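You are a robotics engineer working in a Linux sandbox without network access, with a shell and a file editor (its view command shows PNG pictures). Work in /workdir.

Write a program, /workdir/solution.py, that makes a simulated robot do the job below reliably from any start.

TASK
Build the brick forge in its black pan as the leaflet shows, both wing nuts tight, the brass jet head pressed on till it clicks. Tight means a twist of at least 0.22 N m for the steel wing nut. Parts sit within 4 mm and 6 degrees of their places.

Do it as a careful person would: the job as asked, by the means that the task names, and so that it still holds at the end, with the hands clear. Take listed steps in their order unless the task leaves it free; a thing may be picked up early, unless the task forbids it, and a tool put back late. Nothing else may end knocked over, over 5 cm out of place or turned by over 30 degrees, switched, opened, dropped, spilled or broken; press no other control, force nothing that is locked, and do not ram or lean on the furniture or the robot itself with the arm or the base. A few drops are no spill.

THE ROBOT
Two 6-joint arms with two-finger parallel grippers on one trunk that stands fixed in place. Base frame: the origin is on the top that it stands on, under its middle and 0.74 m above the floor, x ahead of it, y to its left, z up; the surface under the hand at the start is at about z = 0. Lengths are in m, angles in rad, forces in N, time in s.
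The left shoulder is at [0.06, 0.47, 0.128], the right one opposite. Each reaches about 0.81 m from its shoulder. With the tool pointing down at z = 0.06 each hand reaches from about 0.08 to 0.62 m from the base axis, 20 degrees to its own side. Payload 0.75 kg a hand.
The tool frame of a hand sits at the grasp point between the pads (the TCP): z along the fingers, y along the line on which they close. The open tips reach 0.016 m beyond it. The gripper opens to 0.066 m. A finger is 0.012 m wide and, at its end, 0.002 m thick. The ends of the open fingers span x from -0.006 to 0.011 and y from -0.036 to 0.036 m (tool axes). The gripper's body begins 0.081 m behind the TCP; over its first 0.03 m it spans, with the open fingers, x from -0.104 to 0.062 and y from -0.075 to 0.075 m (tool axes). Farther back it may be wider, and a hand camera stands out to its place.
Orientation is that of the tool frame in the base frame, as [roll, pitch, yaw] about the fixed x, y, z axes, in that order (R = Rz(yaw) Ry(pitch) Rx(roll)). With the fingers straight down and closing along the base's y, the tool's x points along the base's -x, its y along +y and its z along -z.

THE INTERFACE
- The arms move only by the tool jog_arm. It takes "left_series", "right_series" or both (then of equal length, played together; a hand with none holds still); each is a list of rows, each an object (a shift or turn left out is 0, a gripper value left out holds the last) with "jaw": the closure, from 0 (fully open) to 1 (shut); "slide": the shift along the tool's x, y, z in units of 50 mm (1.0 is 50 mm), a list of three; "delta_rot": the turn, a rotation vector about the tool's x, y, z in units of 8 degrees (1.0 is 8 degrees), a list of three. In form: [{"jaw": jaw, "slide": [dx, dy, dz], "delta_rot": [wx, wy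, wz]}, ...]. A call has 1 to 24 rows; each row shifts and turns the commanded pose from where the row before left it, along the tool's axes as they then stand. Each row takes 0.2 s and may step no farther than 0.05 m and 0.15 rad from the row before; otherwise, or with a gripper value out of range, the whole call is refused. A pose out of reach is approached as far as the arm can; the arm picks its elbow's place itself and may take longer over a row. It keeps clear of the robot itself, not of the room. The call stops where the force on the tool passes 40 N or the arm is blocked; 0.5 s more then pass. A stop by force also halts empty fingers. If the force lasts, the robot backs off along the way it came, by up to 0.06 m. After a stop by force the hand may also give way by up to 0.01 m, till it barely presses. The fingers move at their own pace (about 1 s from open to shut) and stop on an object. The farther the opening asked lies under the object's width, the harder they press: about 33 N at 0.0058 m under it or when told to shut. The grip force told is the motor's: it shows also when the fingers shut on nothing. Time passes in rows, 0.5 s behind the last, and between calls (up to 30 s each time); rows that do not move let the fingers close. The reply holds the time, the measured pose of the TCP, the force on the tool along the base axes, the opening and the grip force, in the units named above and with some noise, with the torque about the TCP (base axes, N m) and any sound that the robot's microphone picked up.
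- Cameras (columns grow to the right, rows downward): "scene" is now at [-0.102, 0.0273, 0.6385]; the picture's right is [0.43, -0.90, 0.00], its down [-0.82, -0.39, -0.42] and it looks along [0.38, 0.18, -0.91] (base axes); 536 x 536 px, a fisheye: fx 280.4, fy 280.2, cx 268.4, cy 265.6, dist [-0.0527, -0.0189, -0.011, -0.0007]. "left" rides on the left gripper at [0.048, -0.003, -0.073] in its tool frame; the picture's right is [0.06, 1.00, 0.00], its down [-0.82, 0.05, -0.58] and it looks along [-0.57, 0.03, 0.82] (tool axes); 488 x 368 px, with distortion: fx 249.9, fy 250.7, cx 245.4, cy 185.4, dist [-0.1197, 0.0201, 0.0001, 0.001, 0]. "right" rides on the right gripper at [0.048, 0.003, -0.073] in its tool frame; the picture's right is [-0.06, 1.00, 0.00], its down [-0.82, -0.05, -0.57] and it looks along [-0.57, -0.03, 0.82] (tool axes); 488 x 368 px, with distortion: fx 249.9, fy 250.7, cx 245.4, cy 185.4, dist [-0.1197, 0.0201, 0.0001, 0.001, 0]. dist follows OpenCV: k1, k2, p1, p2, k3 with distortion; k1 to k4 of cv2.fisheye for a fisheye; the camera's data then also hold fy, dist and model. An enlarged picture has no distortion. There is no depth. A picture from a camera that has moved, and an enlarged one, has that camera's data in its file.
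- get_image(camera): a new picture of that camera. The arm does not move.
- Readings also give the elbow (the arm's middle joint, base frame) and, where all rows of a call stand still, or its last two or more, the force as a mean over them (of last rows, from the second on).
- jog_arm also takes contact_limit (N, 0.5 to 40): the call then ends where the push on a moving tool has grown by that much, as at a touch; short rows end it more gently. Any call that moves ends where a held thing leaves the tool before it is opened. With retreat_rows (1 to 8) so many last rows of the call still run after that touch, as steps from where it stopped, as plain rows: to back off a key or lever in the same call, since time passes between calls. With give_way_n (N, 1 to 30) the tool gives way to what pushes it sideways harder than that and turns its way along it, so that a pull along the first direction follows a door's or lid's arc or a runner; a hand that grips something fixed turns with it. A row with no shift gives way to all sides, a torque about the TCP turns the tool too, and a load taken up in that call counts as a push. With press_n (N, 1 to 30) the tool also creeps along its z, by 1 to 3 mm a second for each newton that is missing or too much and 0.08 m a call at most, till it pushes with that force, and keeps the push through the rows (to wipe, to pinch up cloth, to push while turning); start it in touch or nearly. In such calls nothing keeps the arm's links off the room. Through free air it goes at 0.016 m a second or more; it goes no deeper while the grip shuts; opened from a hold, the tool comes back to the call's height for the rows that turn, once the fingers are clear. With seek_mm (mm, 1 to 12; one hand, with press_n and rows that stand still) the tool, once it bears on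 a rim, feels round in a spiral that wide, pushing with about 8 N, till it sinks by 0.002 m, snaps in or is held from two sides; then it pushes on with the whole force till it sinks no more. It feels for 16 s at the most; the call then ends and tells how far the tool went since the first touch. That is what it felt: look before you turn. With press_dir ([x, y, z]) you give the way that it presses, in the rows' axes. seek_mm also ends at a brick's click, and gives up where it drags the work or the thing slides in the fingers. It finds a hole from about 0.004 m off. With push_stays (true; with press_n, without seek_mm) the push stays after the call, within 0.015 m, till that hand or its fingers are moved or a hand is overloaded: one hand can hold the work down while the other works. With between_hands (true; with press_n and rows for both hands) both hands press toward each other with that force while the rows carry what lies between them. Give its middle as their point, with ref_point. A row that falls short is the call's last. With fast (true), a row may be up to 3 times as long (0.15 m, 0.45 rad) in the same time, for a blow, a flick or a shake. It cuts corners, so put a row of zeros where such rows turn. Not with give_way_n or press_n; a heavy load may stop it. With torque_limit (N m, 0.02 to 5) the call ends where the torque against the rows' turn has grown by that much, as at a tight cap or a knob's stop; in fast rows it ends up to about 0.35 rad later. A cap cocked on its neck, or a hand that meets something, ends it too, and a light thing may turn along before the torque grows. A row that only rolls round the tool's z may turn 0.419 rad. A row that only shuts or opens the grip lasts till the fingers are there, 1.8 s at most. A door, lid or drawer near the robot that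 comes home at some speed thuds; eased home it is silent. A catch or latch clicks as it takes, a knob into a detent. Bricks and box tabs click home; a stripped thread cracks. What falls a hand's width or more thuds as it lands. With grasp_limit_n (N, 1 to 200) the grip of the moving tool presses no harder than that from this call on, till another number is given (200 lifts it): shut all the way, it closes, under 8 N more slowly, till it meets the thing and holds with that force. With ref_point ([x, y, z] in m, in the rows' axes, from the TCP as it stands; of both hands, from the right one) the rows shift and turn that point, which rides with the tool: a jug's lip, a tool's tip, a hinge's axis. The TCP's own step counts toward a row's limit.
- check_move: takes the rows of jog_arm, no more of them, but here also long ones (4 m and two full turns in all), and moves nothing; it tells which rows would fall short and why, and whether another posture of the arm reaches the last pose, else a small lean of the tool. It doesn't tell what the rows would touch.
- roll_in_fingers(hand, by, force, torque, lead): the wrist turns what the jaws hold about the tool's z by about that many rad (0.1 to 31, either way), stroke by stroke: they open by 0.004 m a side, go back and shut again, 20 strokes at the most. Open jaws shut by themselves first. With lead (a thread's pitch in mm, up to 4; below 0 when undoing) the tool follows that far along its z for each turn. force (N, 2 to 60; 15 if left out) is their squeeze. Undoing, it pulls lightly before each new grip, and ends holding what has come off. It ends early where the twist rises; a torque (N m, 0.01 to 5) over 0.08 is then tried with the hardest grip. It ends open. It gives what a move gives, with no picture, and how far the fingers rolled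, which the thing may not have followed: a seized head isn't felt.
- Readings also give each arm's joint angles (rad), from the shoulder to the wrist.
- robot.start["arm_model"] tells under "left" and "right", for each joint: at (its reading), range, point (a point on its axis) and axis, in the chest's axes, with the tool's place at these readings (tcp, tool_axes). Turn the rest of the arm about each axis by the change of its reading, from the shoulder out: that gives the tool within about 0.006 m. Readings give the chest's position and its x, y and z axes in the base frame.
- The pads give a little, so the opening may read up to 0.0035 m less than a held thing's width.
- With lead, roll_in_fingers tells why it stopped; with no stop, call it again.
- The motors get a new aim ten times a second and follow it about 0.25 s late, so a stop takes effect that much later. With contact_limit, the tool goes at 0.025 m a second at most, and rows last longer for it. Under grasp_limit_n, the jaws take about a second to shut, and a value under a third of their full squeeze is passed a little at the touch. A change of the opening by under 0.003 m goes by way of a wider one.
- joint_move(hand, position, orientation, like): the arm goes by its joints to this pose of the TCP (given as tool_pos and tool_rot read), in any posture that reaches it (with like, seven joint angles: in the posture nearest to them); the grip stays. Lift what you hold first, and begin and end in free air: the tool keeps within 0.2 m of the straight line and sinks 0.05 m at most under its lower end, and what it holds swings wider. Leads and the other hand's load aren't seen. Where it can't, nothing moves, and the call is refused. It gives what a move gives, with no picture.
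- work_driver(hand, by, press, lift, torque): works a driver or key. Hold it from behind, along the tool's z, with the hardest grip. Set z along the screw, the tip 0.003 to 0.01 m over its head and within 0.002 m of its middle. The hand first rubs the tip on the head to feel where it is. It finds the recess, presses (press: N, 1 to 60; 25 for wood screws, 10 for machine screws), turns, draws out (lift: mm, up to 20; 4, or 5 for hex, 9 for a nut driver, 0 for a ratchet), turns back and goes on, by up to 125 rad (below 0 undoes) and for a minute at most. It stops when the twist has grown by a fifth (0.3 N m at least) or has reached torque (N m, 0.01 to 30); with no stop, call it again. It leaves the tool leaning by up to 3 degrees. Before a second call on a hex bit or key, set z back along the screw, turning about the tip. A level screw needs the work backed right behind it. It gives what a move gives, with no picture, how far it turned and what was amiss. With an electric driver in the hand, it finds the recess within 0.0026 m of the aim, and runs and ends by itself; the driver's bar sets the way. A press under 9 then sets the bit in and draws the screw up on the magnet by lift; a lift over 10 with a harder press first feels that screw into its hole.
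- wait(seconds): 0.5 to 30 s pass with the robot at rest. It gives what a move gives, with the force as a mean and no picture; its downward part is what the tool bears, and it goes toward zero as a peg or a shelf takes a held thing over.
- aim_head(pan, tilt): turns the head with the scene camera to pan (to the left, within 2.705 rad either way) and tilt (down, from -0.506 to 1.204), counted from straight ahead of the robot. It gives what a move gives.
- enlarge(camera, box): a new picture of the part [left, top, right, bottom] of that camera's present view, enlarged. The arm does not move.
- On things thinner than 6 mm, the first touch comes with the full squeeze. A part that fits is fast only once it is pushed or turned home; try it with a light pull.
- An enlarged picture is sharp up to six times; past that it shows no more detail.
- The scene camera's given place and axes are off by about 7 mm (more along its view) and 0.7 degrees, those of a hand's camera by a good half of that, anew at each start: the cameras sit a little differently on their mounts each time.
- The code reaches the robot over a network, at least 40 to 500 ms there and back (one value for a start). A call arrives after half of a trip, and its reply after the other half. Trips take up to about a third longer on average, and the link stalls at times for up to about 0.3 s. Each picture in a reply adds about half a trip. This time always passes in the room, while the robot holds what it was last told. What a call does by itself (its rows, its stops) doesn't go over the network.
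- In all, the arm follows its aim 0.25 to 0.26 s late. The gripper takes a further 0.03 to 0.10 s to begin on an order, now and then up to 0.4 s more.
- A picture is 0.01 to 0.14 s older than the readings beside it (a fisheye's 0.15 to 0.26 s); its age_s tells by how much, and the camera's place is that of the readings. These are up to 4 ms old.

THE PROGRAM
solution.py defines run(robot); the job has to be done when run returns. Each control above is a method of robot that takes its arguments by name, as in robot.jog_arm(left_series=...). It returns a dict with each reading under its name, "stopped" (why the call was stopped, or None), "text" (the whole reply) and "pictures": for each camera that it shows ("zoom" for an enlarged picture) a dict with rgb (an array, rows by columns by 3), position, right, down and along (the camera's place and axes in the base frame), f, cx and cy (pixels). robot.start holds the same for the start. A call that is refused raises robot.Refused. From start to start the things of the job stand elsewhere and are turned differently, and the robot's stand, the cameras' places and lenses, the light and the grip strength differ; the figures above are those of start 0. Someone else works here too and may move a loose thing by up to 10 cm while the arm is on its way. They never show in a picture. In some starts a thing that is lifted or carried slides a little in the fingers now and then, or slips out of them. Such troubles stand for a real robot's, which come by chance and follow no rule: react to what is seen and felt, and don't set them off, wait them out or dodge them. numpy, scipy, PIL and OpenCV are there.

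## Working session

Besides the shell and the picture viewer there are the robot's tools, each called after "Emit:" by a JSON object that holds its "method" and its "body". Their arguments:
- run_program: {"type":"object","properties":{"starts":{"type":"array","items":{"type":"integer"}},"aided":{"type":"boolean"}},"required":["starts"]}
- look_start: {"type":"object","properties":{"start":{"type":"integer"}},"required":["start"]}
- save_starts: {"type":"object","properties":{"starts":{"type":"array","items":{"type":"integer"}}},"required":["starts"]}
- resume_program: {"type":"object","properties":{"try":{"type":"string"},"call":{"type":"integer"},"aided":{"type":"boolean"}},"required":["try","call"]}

Start 0 reads:
time_s: 0.0
left_tool_pos: [0.268, 0.2312, 0.3296]
left_tool_rot: [3.133, -0.007, 3.14]
left_contact_force: [-0.8, -0.3, -0.6]
left_torque: [0.01, 0.0, 0.0]
left_opening: 0.0663
left_gripper_force: 0.1
left_joint angles: [0.855, -0.08, 0.0, 1.321, 0.0, 1.913, 0.852]
left_elbow: [0.084, 0.4448, 0.435]
right_tool_pos: [0.301, -0.4702, 0.3254]
right_tool_rot: [-3.14, -0.01, 3.14]
right_contact_force: [-0.4, -0.5, -1.5]
right_torque: [0.03, -0.02, 0.01]
right_opening: 0.0657
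right_gripper_force: 0.0
right_joint angles: [0.0, -0.333, 0.0, 1.585, -0.002, 1.901, 0.0]
right_elbow: [0.0186, -0.4657, 0.4302]
chest position: [-0.0001, 0.0002, 0.1281]
chest axes: [[1.0, 0.0, 0.0], [0.0, 1.0, 0.0], [0.0, 0.0, 1.0]]
head pan, tilt: [0.44, 1.136]
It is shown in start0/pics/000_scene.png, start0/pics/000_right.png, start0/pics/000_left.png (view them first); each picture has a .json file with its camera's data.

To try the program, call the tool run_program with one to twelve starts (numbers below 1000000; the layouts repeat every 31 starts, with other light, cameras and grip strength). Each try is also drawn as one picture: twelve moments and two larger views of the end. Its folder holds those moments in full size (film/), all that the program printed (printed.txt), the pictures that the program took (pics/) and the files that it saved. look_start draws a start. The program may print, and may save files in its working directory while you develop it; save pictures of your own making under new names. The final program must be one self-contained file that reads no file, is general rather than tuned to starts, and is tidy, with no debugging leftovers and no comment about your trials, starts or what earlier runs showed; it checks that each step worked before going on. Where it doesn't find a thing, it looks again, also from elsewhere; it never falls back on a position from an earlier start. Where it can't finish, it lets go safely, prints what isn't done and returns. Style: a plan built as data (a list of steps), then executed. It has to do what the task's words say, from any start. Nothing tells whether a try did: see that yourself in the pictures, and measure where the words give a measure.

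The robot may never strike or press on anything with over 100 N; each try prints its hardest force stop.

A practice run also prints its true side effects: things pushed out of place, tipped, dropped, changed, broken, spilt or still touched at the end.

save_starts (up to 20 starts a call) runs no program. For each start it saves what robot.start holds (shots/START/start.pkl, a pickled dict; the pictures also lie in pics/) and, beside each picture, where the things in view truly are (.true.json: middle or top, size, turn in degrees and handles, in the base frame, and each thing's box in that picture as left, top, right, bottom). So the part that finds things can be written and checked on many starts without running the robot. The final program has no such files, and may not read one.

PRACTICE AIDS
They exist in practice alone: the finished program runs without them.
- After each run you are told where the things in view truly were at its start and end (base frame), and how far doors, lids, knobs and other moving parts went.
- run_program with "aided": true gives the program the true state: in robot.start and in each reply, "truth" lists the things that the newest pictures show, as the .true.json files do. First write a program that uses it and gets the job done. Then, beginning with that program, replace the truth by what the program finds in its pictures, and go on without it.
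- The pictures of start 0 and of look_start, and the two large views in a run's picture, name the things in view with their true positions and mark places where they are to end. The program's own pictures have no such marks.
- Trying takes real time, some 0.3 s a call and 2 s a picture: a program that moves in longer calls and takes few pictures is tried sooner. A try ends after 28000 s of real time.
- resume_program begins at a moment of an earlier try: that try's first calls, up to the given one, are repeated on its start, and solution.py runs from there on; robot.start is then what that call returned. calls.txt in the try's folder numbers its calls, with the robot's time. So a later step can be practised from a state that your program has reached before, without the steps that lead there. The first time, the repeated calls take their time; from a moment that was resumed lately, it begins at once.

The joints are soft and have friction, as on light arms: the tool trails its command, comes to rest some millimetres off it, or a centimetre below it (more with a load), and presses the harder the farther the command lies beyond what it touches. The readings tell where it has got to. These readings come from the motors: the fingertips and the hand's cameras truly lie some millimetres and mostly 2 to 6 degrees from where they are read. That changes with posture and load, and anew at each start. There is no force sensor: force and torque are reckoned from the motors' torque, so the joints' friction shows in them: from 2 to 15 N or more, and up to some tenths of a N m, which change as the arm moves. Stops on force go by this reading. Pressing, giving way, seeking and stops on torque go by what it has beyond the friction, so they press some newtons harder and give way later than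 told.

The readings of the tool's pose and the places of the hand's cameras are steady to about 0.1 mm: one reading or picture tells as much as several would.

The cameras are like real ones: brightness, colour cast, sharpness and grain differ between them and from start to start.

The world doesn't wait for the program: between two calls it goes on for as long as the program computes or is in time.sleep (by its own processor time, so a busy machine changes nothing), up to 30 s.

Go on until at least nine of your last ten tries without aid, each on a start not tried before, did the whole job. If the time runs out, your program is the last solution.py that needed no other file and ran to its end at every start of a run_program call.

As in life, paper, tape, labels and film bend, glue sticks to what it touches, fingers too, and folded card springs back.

```bash
cd /workdir; ls -laR . | head -50; for f in start0/pics/*.json; do echo $f; cat $f; echo; done; nproc; free -g; python3 -V; pip list 2>/dev/null
```

```text
.:
total 16
drwxr-xr-x  4 agent agent 4096 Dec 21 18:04 .
drwxr-xr-x 22 root  root  4096 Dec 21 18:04 ..
drwxr-xr-x  2 agent agent 4096 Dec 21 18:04 pics
drwxr-xr-x  3 agent agent 4096 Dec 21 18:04 start0

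./pics:
total 8
drwxr-xr-x 2 agent agent 4096 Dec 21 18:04 .
drwxr-xr-x 4 agent agent 4096 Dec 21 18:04 ..

./start0:
total 12
drwxr-xr-x 3 agent agent 4096 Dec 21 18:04 .
drwxr-xr-x 4 agent agent 4096 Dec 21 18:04 ..
drwxr-xr-x 2 agent agent 4096 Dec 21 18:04 pics

./start0/pics:
total 860
drwxr-xr-x 2 agent agent   4096 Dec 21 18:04 .
drwxr-xr-x 3 agent agent   4096 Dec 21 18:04 ..
-rw-r--r-- 1 agent agent    275 Jan  1  1970 000_left.json
-rw-r--r-- 1 agent agent 221983 Jan  1  1970 000_left.png
-rw-r--r-- 1 agent agent    275 Jan  1  1970 000_right.json
-rw-r--r-- 1 agent agent 212100 Jan  1  1970 000_right.png
-rw-r--r-- 1 agent agent    276 Jan  1  1970 000_scene.json
-rw-r--r-- 1 agent agent 417922 Jan  1  1970 000_scene.png
start0/pics/000_left.json
{"position": [0.2215, 0.2285, 0.4031], "right": [-0.0588, 0.9983, 0.0087], "down": [0.8202, 0.0434, 0.5705], "along": [0.5691, 0.0407, -0.8213], "f": 249.9, "cx": 245.4, "cy": 185.4, "fy": 250.7, "dist": [-0.1197, 0.0201, 0.0001, 0.001, 0], "model": "radial", "age_s": 0.024}
start0/pics/000_right.json
{"position": [0.2544, -0.4676, 0.399], "right": [0.0606, 0.9981, -0.0027], "down": [0.823, -0.0484, 0.566], "along": [0.5649, -0.0366, -0.8243], "f": 249.9, "cx": 245.4, "cy": 185.4, "fy": 250.7, "dist": [-0.1197, 0.0201, 0.0001, 0.001, 0], "model": "radial", "age_s": 0.019}
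start0/pics/000_scene.json
{"position": [-0.102, 0.0273, 0.6385], "right": [0.4255, -0.9049, 0.0], "down": [-0.8207, -0.3859, -0.4214], "along": [0.3813, 0.1793, -0.9069], "f": 280.4, "cx": 268.4, "cy": 265.6, "fy": 280.2, "dist": [-0.0527, -0.0189, -0.011, -0.0007], "model": "fisheye", "age_s": 0.237}
2
               total        used        free      shared  buff/cache   available
Mem:               3           0           3           0           0           3
Swap:              0           0           0
Python 3.13.15
```

View /workdir/start0/pics/000_scene.png

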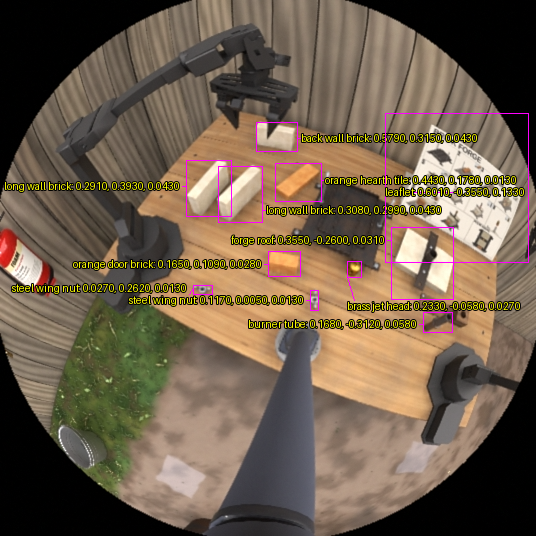

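View /workdir/start0/pics/000_left.png

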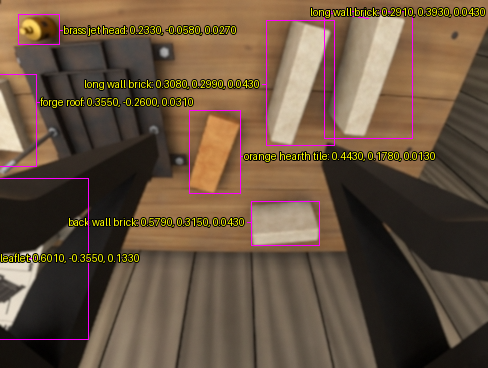

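View /workdir/start0/pics/000_right.png

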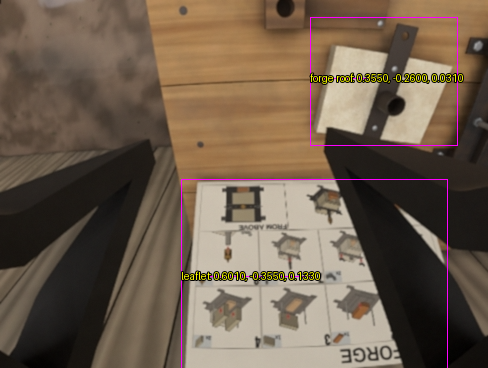

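Emit:
{"method": "save_starts", "body": {"starts": [0,1,2,3,4,5,6,7,8,9,10,11,12,13,14,15,16,17,18,19]}}

```text
shots/0: start.pkl, pics/000_scene.true.json, pics/000_right.true.json, pics/000_left.true.json
shots/1: start.pkl, pics/000_scene.true.json, pics/000_right.true.json, pics/000_left.true.json
shots/2: start.pkl, pics/000_scene.true.json, pics/000_right.true.json, pics/000_left.true.json
shots/3: start.pkl, pics/000_scene.true.json, pics/000_right.true.json, pics/000_left.true.json
shots/4: start.pkl, pics/000_scene.true.json, pics/000_right.true.json, pics/000_left.true.json
shots/5: start.pkl, pics/000_scene.true.json, pics/000_right.true.json, pics/000_left.true.json
shots/6: start.pkl, pics/000_scene.true.json, pics/000_right.true.json, pics/000_left.true.json
shots/7: start.pkl, pics/000_scene.true.json, pics/000_right.true.json, pics/000_left.true.json
shots/8: start.pkl, pics/000_scene.true.json, pics/000_right.true.json, pics/000_left.true.json
shots/9: start.pkl, pics/000_scene.true.json, pics/000_right.true.json, pics/000_left.true.json
shots/10: start.pkl, pics/000_scene.true.json, pics/000_right.true.json, pics/000_left.true.json
shots/11: start.pkl, pics/000_scene.true.json, pics/000_right.true.json, pics/000_left.true.json
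shots/12: start.pkl, pics/000_scene.true.json, pics/000_right.true.json, pics/000_left.true.json
shots/13: start.pkl, pics/000_scene.true.json, pics/000_right.true.json, pics/000_left.true.json
shots/14: start.pkl, pics/000_scene.true.json, pics/000_right.true.json, pics/000_left.true.json
shots/15: start.pkl, pics/000_scene.true.json, pics/000_right.true.json, pics/000_left.true.json
shots/16: start.pkl, pics/000_scene.true.json, pics/000_right.true.json, pics/000_left.true.json
shots/17: start.pkl, pics/000_scene.true.json, pics/000_right.true.json, pics/000_left.true.json
shots/18: start.pkl, pics/000_scene.true.json, pics/000_right.true.json, pics/000_left.true.json
shots/19: start.pkl, pics/000_scene.true.json, pics/000_right.true.json, pics/000_left.true.json
```

```bash
cd /workdir; cat > solution.py <<'EOF'
import numpy as np, pickle
from PIL import Image
def run(robot):
    s = robot.start
    for k,v in s.items():
        if k!='pictures': print(k, v)
    print([a for a in dir(robot)])
    r = robot.aim_head(pan=-0.5, tilt=0.6)
    print(r['text'])
    r = robot.get_image(camera='scene')
    print(r['text'])
    r = robot.enlarge(camera='scene', box=[188,188,348,348])
    print(r['text'], {k:v for k,v in r['pictures']['zoom'].items() if k!='rgb'}, r['pictures']['zoom']['rgb'].shape)
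    r = robot.enlarge(camera='right', box=[170,170,420,368])
    r = robot.aim_head(pan=0, tilt=1.0)
    r = robot.get_image(camera='scene')
    r = robot.enlarge(camera='scene', box=[188,188,348,348])
EOF
```

```text
(no output)
```

Emit:
{"method": "run_program", "body": {"starts": [0], "aided": true}}

```text
start 0: the program ran to its end; ended at 4 s after 7 calls; force stops 0; side effects: none; picture: runs/002_start0/film.png
truly, at the start (base frame, m): orange hearth tile middle [0.443, 0.178, 0.013], turned 71.0 degrees; back wall brick middle [0.579, 0.315, 0.043], turned -83.0 degrees; long wall brick middle [0.308, 0.299, 0.043], turned -101.0 degrees; long wall brick middle [0.291, 0.393, 0.043], turned -93.0 degrees; orange door brick middle [0.165, 0.109, 0.028], turned 103.0 degrees; forge roof middle [0.355, -0.26, 0.031], turned 173.0 degrees; burner tube middle [0.168, -0.312, 0.058], turned -127.0 degrees; steel wing nut middle [0.117, 0.005, 0.013], turned 21.0 degrees; steel wing nut middle [0.027, 0.262, 0.013], turned -72.0 degrees; brass jet head middle [0.233, -0.058, 0.027], turned -38.0 degrees; leaflet middle [0.601, -0.355, 0.133], turned -91.0 degrees
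truly, at the end (base frame, m): orange hearth tile middle [0.443, 0.178, 0.013], turned 71.0 degrees; back wall brick middle [0.579, 0.315, 0.043], turned -83.0 degrees; long wall brick middle [0.308, 0.299, 0.043], turned -101.0 degrees; long wall brick middle [0.291, 0.393, 0.043], turned -93.0 degrees; orange door brick middle [0.165, 0.109, 0.028], turned 103.0 degrees; forge roof middle [0.355, -0.26, 0.031], turned 173.0 degrees; burner tube middle [0.168, -0.312, 0.058], turned -127.0 degrees; steel wing nut middle [0.117, 0.005, 0.013], turned 21.0 degrees; steel wing nut middle [0.027, 0.262, 0.013], turned -72.0 degrees; brass jet head middle [0.233, -0.058, 0.027], turned -38.0 degrees; leaflet middle [0.601, -0.355, 0.133], turned -91.0 degrees
, [0.7542, 0.6566, 0.0007], [0.007, -0.009, 0.9999]], 'slides': [False, False, False, False, False, False, False], 'tcp': [0.268, 0.2312, 0.2016], 'tool_axes': [[-1.0, 0.0015, 0.0062], [0.0016, 1.0, 0.009], [-0.0062, 0.009, -0.9999]]}, 'right': {'at': [0.0007, -0.33283, 0.0, 1.58528, -0.00175, 1.90066, 0.00052], 'range': [[-3.05433, 3.05433], [-1.81514, 1.22173], [0.0, 0.0], [0.03491, 3.10669], [-3.05433, 3.05433], [-1.8326, 2.19911], [-3.05433, 3.05433]], 'point': [[0.06, -0.47, -0.048], [0.06, -0.47, 0.0], [0.06, -0.47, 0.0], [0.0183, -0.47, 0.303], [0.2082, -0.4699, 0.3656], [0.3032, -0.4698, 0.3969], [0.302, -0.47, 0.2922]], 'axis': [[0.0, 0.0, 1.0], [-0.0007, 1.0, 0.0], [0.0, 0.0, 0.0], [-0.0007, 1.0, 0.0], [0.9497, 0.0006, 0.313], [-0.0002, 1.0, -0.0016], [-0.0116, -0.0016, -0.9999]], 'slides': [False, False, False, False, False, False, False], 'tcp': [0.301, -0.4702, 0.1972], 'tool_axes': [[-0.9999, 0.0012, 0.0108], [0.0012, 1.0, -0.0016], [-0.0108, -0.0016, -0.9999]]}}
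['Refused', '__class__', '__delattr__', '__dict__', '__dir__', '__doc__', '__eq__', '__firstlineno__', '__format__', '__ge__', '__getattr__', '__getattribute__', '__getstate__', '__gt__', '__hash__', '__init__', '__init_subclass__', '__le__', '__lt__', '__module__', '__ne__', '__new__', '__reduce__', '__reduce_ex__', '__repr__', '__setattr__', '__sizeof__', '__static_attributes__', '__str__', '__subclasshook__', '__weakref__', '_answer', '_n', 'start']
time_s: 1.8
left_tool_pos: [0.2682, 0.2314, 0.3296]
left_tool_rot: [3.131, -0.005, 3.14]
left_contact_force: [0.8, -0.5, 0.5]
left_torque: [0.06, 0.03, -0.01]
left_opening: 0.0663
left_gripper_force: 0.1
left_joint angles: [0.855, -0.08, 0.0, 1.321, -0.002, 1.913, 0.852]
left_elbow: [0.084, 0.4448, 0.435]
right_tool_pos: [0.301, -0.4702, 0.3254]
right_tool_rot: [-3.14, -0.01, 3.14]
right_contact_force: [0.9, 0.4, -0.2]
right_torque: [-0.03, 0.04, 0.0]
right_opening: 0.0657
right_gripper_force: 0.1
right_joint angles: [0.002, -0.333, 0.0, 1.585, -0.002, 1.901, 0.0]
right_elbow: [0.0186, -0.4657, 0.4302]
chest position: [-0.0001, 0.0002, 0.1281]
chest axes: [[1.0, 0.0, 0.0], [0.0, 1.0, 0.0], [0.0, 0.0, 1.0]]
head pan, tilt: [-0.497, 0.602]
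taken
3.13 times; it has an f, cx and cy of its own {'position': array([-0.0765, -0.0454,  0.682 ]), 'right': array([-0.4775, -0.8786,  0.    ]), 'down': array([-0.4976,  0.2704, -0.8242]), 'along': array([ 0.7241, -0.3936, -0.5663]), 'f': 876.7, 'cx': 269.2, 'cy': 259.0, 'age_s': 0.251} (536, 536, 3)
```

```bash
cd /workdir; ls -R runs; cat runs/002_start0/printed.txt | head -80; cat runs/002_start0/calls.txt; cat shots/0/pics/000_scene.true.json
```

```text
runs:
002_start0

runs/002_start0:
calls.txt
film
film.png
pics
printed.txt
solution.py

runs/002_start0/film:
00_0s.png
01_0s.png
02_2s.png
03_2s.png
04_2s.png
05_2s.png
06_4s.png
07_4s.png
08_4s.png
09_4s.png
10_4s.png
11_4s.png

runs/002_start0/pics:
000_left.json
000_left.png
000_right.json
000_right.png
000_scene.json
000_scene.png
002_scene.json
002_scene.png
003_zoom.json
003_zoom.png
004_zoom.json
004_zoom.png
006_scene.json
006_scene.png
007_zoom.json
007_zoom.png
stopped None
text time_s: 0.0
left_tool_pos: [0.268, 0.2312, 0.3296]
left_tool_rot: [3.133, -0.007, 3.14]
left_contact_force: [-0.8, -0.3, -0.6]
left_torque: [0.01, 0.0, 0.0]
left_opening: 0.0663
left_gripper_force: 0.1
left_joint angles: [0.855, -0.08, 0.0, 1.321, 0.0, 1.913, 0.852]
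left_elbow: [0.084, 0.4448, 0.435]
right_tool_pos: [0.301, -0.4702, 0.3254]
right_tool_rot: [-3.14, -0.01, 3.14]
right_contact_force: [-0.4, -0.5, -1.5]
right_torque: [0.03, -0.02, 0.01]
right_opening: 0.0657
right_gripper_force: 0.0
right_joint angles: [0.0, -0.333, 0.0, 1.585, -0.002, 1.901, 0.0]
right_elbow: [0.0186, -0.4657, 0.4302]
chest position: [-0.0001, 0.0002, 0.1281]
chest axes: [[1.0, 0.0, 0.0], [0.0, 1.0, 0.0], [0.0, 0.0, 1.0]]
head pan, tilt: [0.44, 1.136]
time_s 0.0
left_tool_pos [0.268, 0.2312, 0.3296]
left_tool_rot [3.133, -0.007, 3.14]
left_contact_force [-0.8, -0.3, -0.6]
left_torque [0.01, 0.0, 0.0]
left_opening 0.0663
left_gripper_force 0.1
left_joint angles [0.855, -0.08, 0.0, 1.321, 0.0, 1.913, 0.852]
left_elbow [0.084, 0.4448, 0.435]
right_tool_pos [0.301, -0.4702, 0.3254]
right_tool_rot [-3.14, -0.01, 3.14]
right_contact_force [-0.4, -0.5, -1.5]
right_torque [0.03, -0.02, 0.01]
right_opening 0.0657
right_gripper_force 0.0
right_joint angles [0.0, -0.333, 0.0, 1.585, -0.002, 1.901, 0.0]
right_elbow [0.0186, -0.4657, 0.4302]
chest position [-0.0001, 0.0002, 0.1281]
chest axes [[1.0, 0.0, 0.0], [0.0, 1.0, 0.0], [0.0, 0.0, 1.0]]
head pan, tilt [0.44, 1.136]
truth [{'name': 'orange hearth tile', 'centre': [0.443, 0.178, 0.013], 'size': [0.052, 0.15, 0.025], 'yaw': 71.0, 'tilt': 0, 'foot_top_z': [0.0, 0.025]}, {'name': 'back wall brick', 'centre': [0.579, 0.315, 0.043], 'size': [0.126, 0.032, 0.085], 'yaw': -83.0, 'tilt': 0, 'foot_top_z': [0.0, 0.085]}, {'name': 'long wall brick', 'centre': [0.308, 0.299, 0.043], 'size': [0.032, 0.15, 0.085], 'yaw': -101.0, 'tilt': 0, 'foot_top_z': [0.0, 0.085]}, {'name': 'long wall brick', 'centre': [0.291, 0.393, 0.043], 'size': [0.032, 0.15, 0.085], 'yaw': -93.0, 'tilt': 0, 'foot_top_z': [0.0, 0.085]}, {'name': 'orange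 door brick', 'centre': [0.165, 0.109, 0.028], 'size': [0.07, 0.032, 0.055], 'yaw': 103.0, 'tilt': 0, 'foot_top_z': [0.0, 0.055]}, {'name': 'forge roof', 'centre': [0.355, -0.26, 0.031], 'size': [0.206, 0.183, 0.061], 'yaw': 173.0, 'tilt': 0, 'foot_top_z': [0.0, 0.061]}, {'name': 'burner tube', 'centre': [0.168, -0.312, 0.058], 'size': [0.029, 0.029, 0.115], 'yaw': -127.0, 'tilt': 0, 'foot_top_z': [0.0, 0.115]}, {'name': 'steel wing nut', 'centre': [0.117, 0.005, 0.013], 'size': [0.047, 0.019, 0.025], 'yaw': 21.0, 'tilt': 0, 'foot_top_z': [0.0, 0.025]}, {'name': 'steel wing nut', 'centre': [0.027, 0.262, 0.013], 'size': [0.047, 0.019, 0.025], 'yaw': -72.0, 'tilt': 0, 'foot_top_z': [0.0, 0.025]}, {'name': 'brass jet head', 'centre': [0.233, -0.058, 0.027], 'size': [0.03, 0.03, 0.054], 'yaw': -38.0, 'tilt': 0, 'foot_top_z': [0.0, 0.054]}, {'name': 'leaflet', 'centre': [0.601, -0.355, 0.133], 'size': [0.42, 0.193, 0.265], 'yaw': -91.0, 'tilt': 0, 'foot_top_z': [0.0, 0.265]}]
arm_model {'left': {'at': [0.85469, -0.08063, 0.0, 1.32034, -0.0007, 1.91323, 0.85207], 'range': [[-3.05433, 3.05433], [-1.81514, 1.22173], [0.0, 0.0], [0.03491, 3.10669], [-3.05433, 3.05433], [-1.8326, 2.19911], [-3.05433, 3.05433]], 'point': [[0.06, 0.47, -0.048], [0.06, 0.47, 0.0], [0.06, 0.47, 0.0], [0.0831, 0.4435, 0.3039], [0.2073, 0.3008, 0.3689], [0.2693, 0.2294, 0.4014], [0.2686, 0.2304, 0.2966]], 'axis': [[0.0, 0.0, -1.0], [0.7544, 0.6565, 0.0], [0.0, 0.0, 0.0], [0.7544, 0.6565, 0.0], [-0.6208, 0.7134, -0.325], [0.7542, 0.6566, 0.0007], [0.007, -0.009, 0.9999]], 'slides': [False, False, False, False, False, False, False], 'tcp': [0.268, 0.2312, 0.2016], 'tool_axes': [[-1.0, 0.0015, 0.0062], [0.0016, 1.0, 0.009], [-0.0062, 0.009, -0.9999]]}, 'right': {'at': [0.0007, -0.33283, 0.0, 1.58528, -0.00175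, 1.90066, 0.00052], 'range': [[-3.05433, 3.05433], [-1.81514, 1.22173], [0.0, 0.0], [0.03491, 3.10669], [-3.05433, 3.05433], [-1.8326, 2.19911], [-3.05433, 3.05433]], 'point': [[0.06, -0.47, -0.048], [0.06, -0.47, 0.0], [0.06, -0.47, 0.0], [0.0183, -0.47, 0.303], [0.2082, -0.4699, 0.3656], [0.3032, -0.4698, 0.3969], [0.302, -0.47, 0.2922]], 'axis': [[0.0, 0.0, 1.0], [-0.0007, 1.0, 0.0], [0.0, 0.0, 0.0], [-0.0007, 1.0, 0.0], [0.9497, 0.0006, 0.313], [-0.0002, 1.0, -0.0016], [-0.0116, -0.0016, -0.9999]], 'slides': [False, False, False, False, False, False, False], 'tcp': [0.301, -0.4702, 0.1972], 'tool_axes': [[-0.9999, 0.0012, 0.0108], [0.0012, 1.0, -0.0016], [-0.0108, -0.0016, -0.9999]]}}
['Refused', '__class__', '__delattr__', '__dict__', '__dir__', '__doc__', '__eq__', '__firstlineno__', '__format__', '__ge__', '__getattr__', '__getattribute__', '__getstate__', '__gt__', '__hash__', '__init__', '__init_subclass__', '__le__', '__lt__', '__module__', '__ne__', '__new__', '__reduce__', '__reduce_ex__', '__repr__', '__setattr__', '__sizeof__', '__static_attributes__', '__str__', '__subclasshook__', '__weakref__', '_answer', '_n', 'start']
time_s: 1.8
left_tool_pos: [0.2682, 0.2314, 0.3296]
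left_tool_rot: [3.131, -0.005, 3.14]
left_contact_force: [0.8, -0.5, 0.5]
left_torque: [0.06, 0.03, -0.01]
left_opening: 0.0663
left_gripper_force: 0.1
left_joint angles: [0.855, -0.08, 0.0, 1.321, -0.002, 1.913, 0.852]
left_elbow: [0.084, 0.4448, 0.435]
right_tool_pos: [0.301, -0.4702, 0.3254]
right_tool_rot: [-3.14, -0.01, 3.14]
right_contact_force: [0.9, 0.4, -0.2]
right_torque: [-0.03, 0.04, 0.0]
right_opening: 0.0657
right_gripper_force: 0.1
right_joint angles: [0.002, -0.333, 0.0, 1.585, -0.002, 1.901, 0.0]
right_elbow: [0.0186, -0.4657, 0.4302]
chest position: [-0.0001, 0.0002, 0.1281]
chest axes: [[1.0, 0.0, 0.0], [0.0, 1.0, 0.0], [0.0, 0.0, 1.0]]
head pan, tilt: [-0.497, 0.602]
taken
3.13 times; it has an f, cx and cy of its own {'position': array([-0.0765, -0.0454,  0.682 ]), 'right': array([-0.4775, -0.8786,  0.    ]), 'down': array([-0.4976,  0.2704, -0.8242]), 'along': array([ 0.7241, -0.3936, -0.5663]), 'f': 876.7, 'cx': 269.2, 'cy': 259.0, 'age_s': 0.251} (536, 536, 3)
1 1.8 s aim_head
2 1.9 s get_image
3 2.0 s enlarge
4 2.1 s enlarge
5 3.6 s aim_head
6 3.7 s get_image
7 3.9 s enlarge
{"time_s": 0.0, "things": [{"name": "orange hearth tile", "centre": [0.443, 0.178, 0.013], "size": [0.052, 0.15, 0.025], "yaw": 71.0, "tilt": 0, "foot_top_z": [0.0, 0.025], "box": [275, 163, 321, 201]}, {"name": "back wall brick", "centre": [0.579, 0.315, 0.043], "size": [0.126, 0.032, 0.085], "yaw": -83.0, "tilt": 0, "foot_top_z": [0.0, 0.085], "box": [256, 122, 297, 151]}, {"name": "long wall brick", "centre": [0.308, 0.299, 0.043], "size": [0.032, 0.15, 0.085], "yaw": -101.0, "tilt": 0, "foot_top_z": [0.0, 0.085], "box": [218, 166, 262, 222]}, {"name": "long wall brick", "centre": [0.291, 0.393, 0.043], "size": [0.032, 0.15, 0.085], "yaw": -93.0, "tilt": 0, "foot_top_z": [0.0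, 0.085], "box": [186, 160, 231, 216]}, {"name": "orange door brick", "centre": [0.165, 0.109, 0.028], "size": [0.07, 0.032, 0.055], "yaw": 103.0, "tilt": 0, "foot_top_z": [0.0, 0.055], "box": [268, 251, 300, 276]}, {"name": "forge roof", "centre": [0.355, -0.26, 0.031], "size": [0.206, 0.183, 0.061], "yaw": 173.0, "tilt": 0, "foot_top_z": [0.0, 0.061], "box": [391, 227, 453, 299]}, {"name": "burner tube", "centre": [0.168, -0.312, 0.058], "size": [0.029, 0.029, 0.115], "yaw": -127.0, "tilt": 0, "foot_top_z": [0.0, 0.115], "box": [423, 312, 452, 332]}, {"name": "steel wing nut", "centre": [0.117, 0.005, 0.013], "size": [0.047, 0.019, 0.025], "yaw": 21.0, "tilt": 0, "foot_top_z": [0.0, 0.025], "box": [310, 290, 318, 310]}, {"name": "steel wing nut", "centre": [0.027, 0.262, 0.013], "size": [0.047, 0.019, 0.025], "yaw": -72.0, "tilt": 0, "foot_top_z": [0.0, 0.025], "box": [193, 285, 212, 294]}, {"name": "brass jet head", "centre": [0.233, -0.058, 0.027], "size": [0.03, 0.03, 0.054], "yaw": -38.0, "tilt": 0, "foot_top_z": [0.0, 0.054], "box": [347, 261, 361, 277]}, {"name": "leaflet", "centre": [0.601, -0.355, 0.133], "size": [0.42, 0.193, 0.265], "yaw": -91.0, "tilt": 0, "foot_top_z": [0.0, 0.265], "box": [385, 113, 528, 262]}]}
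```

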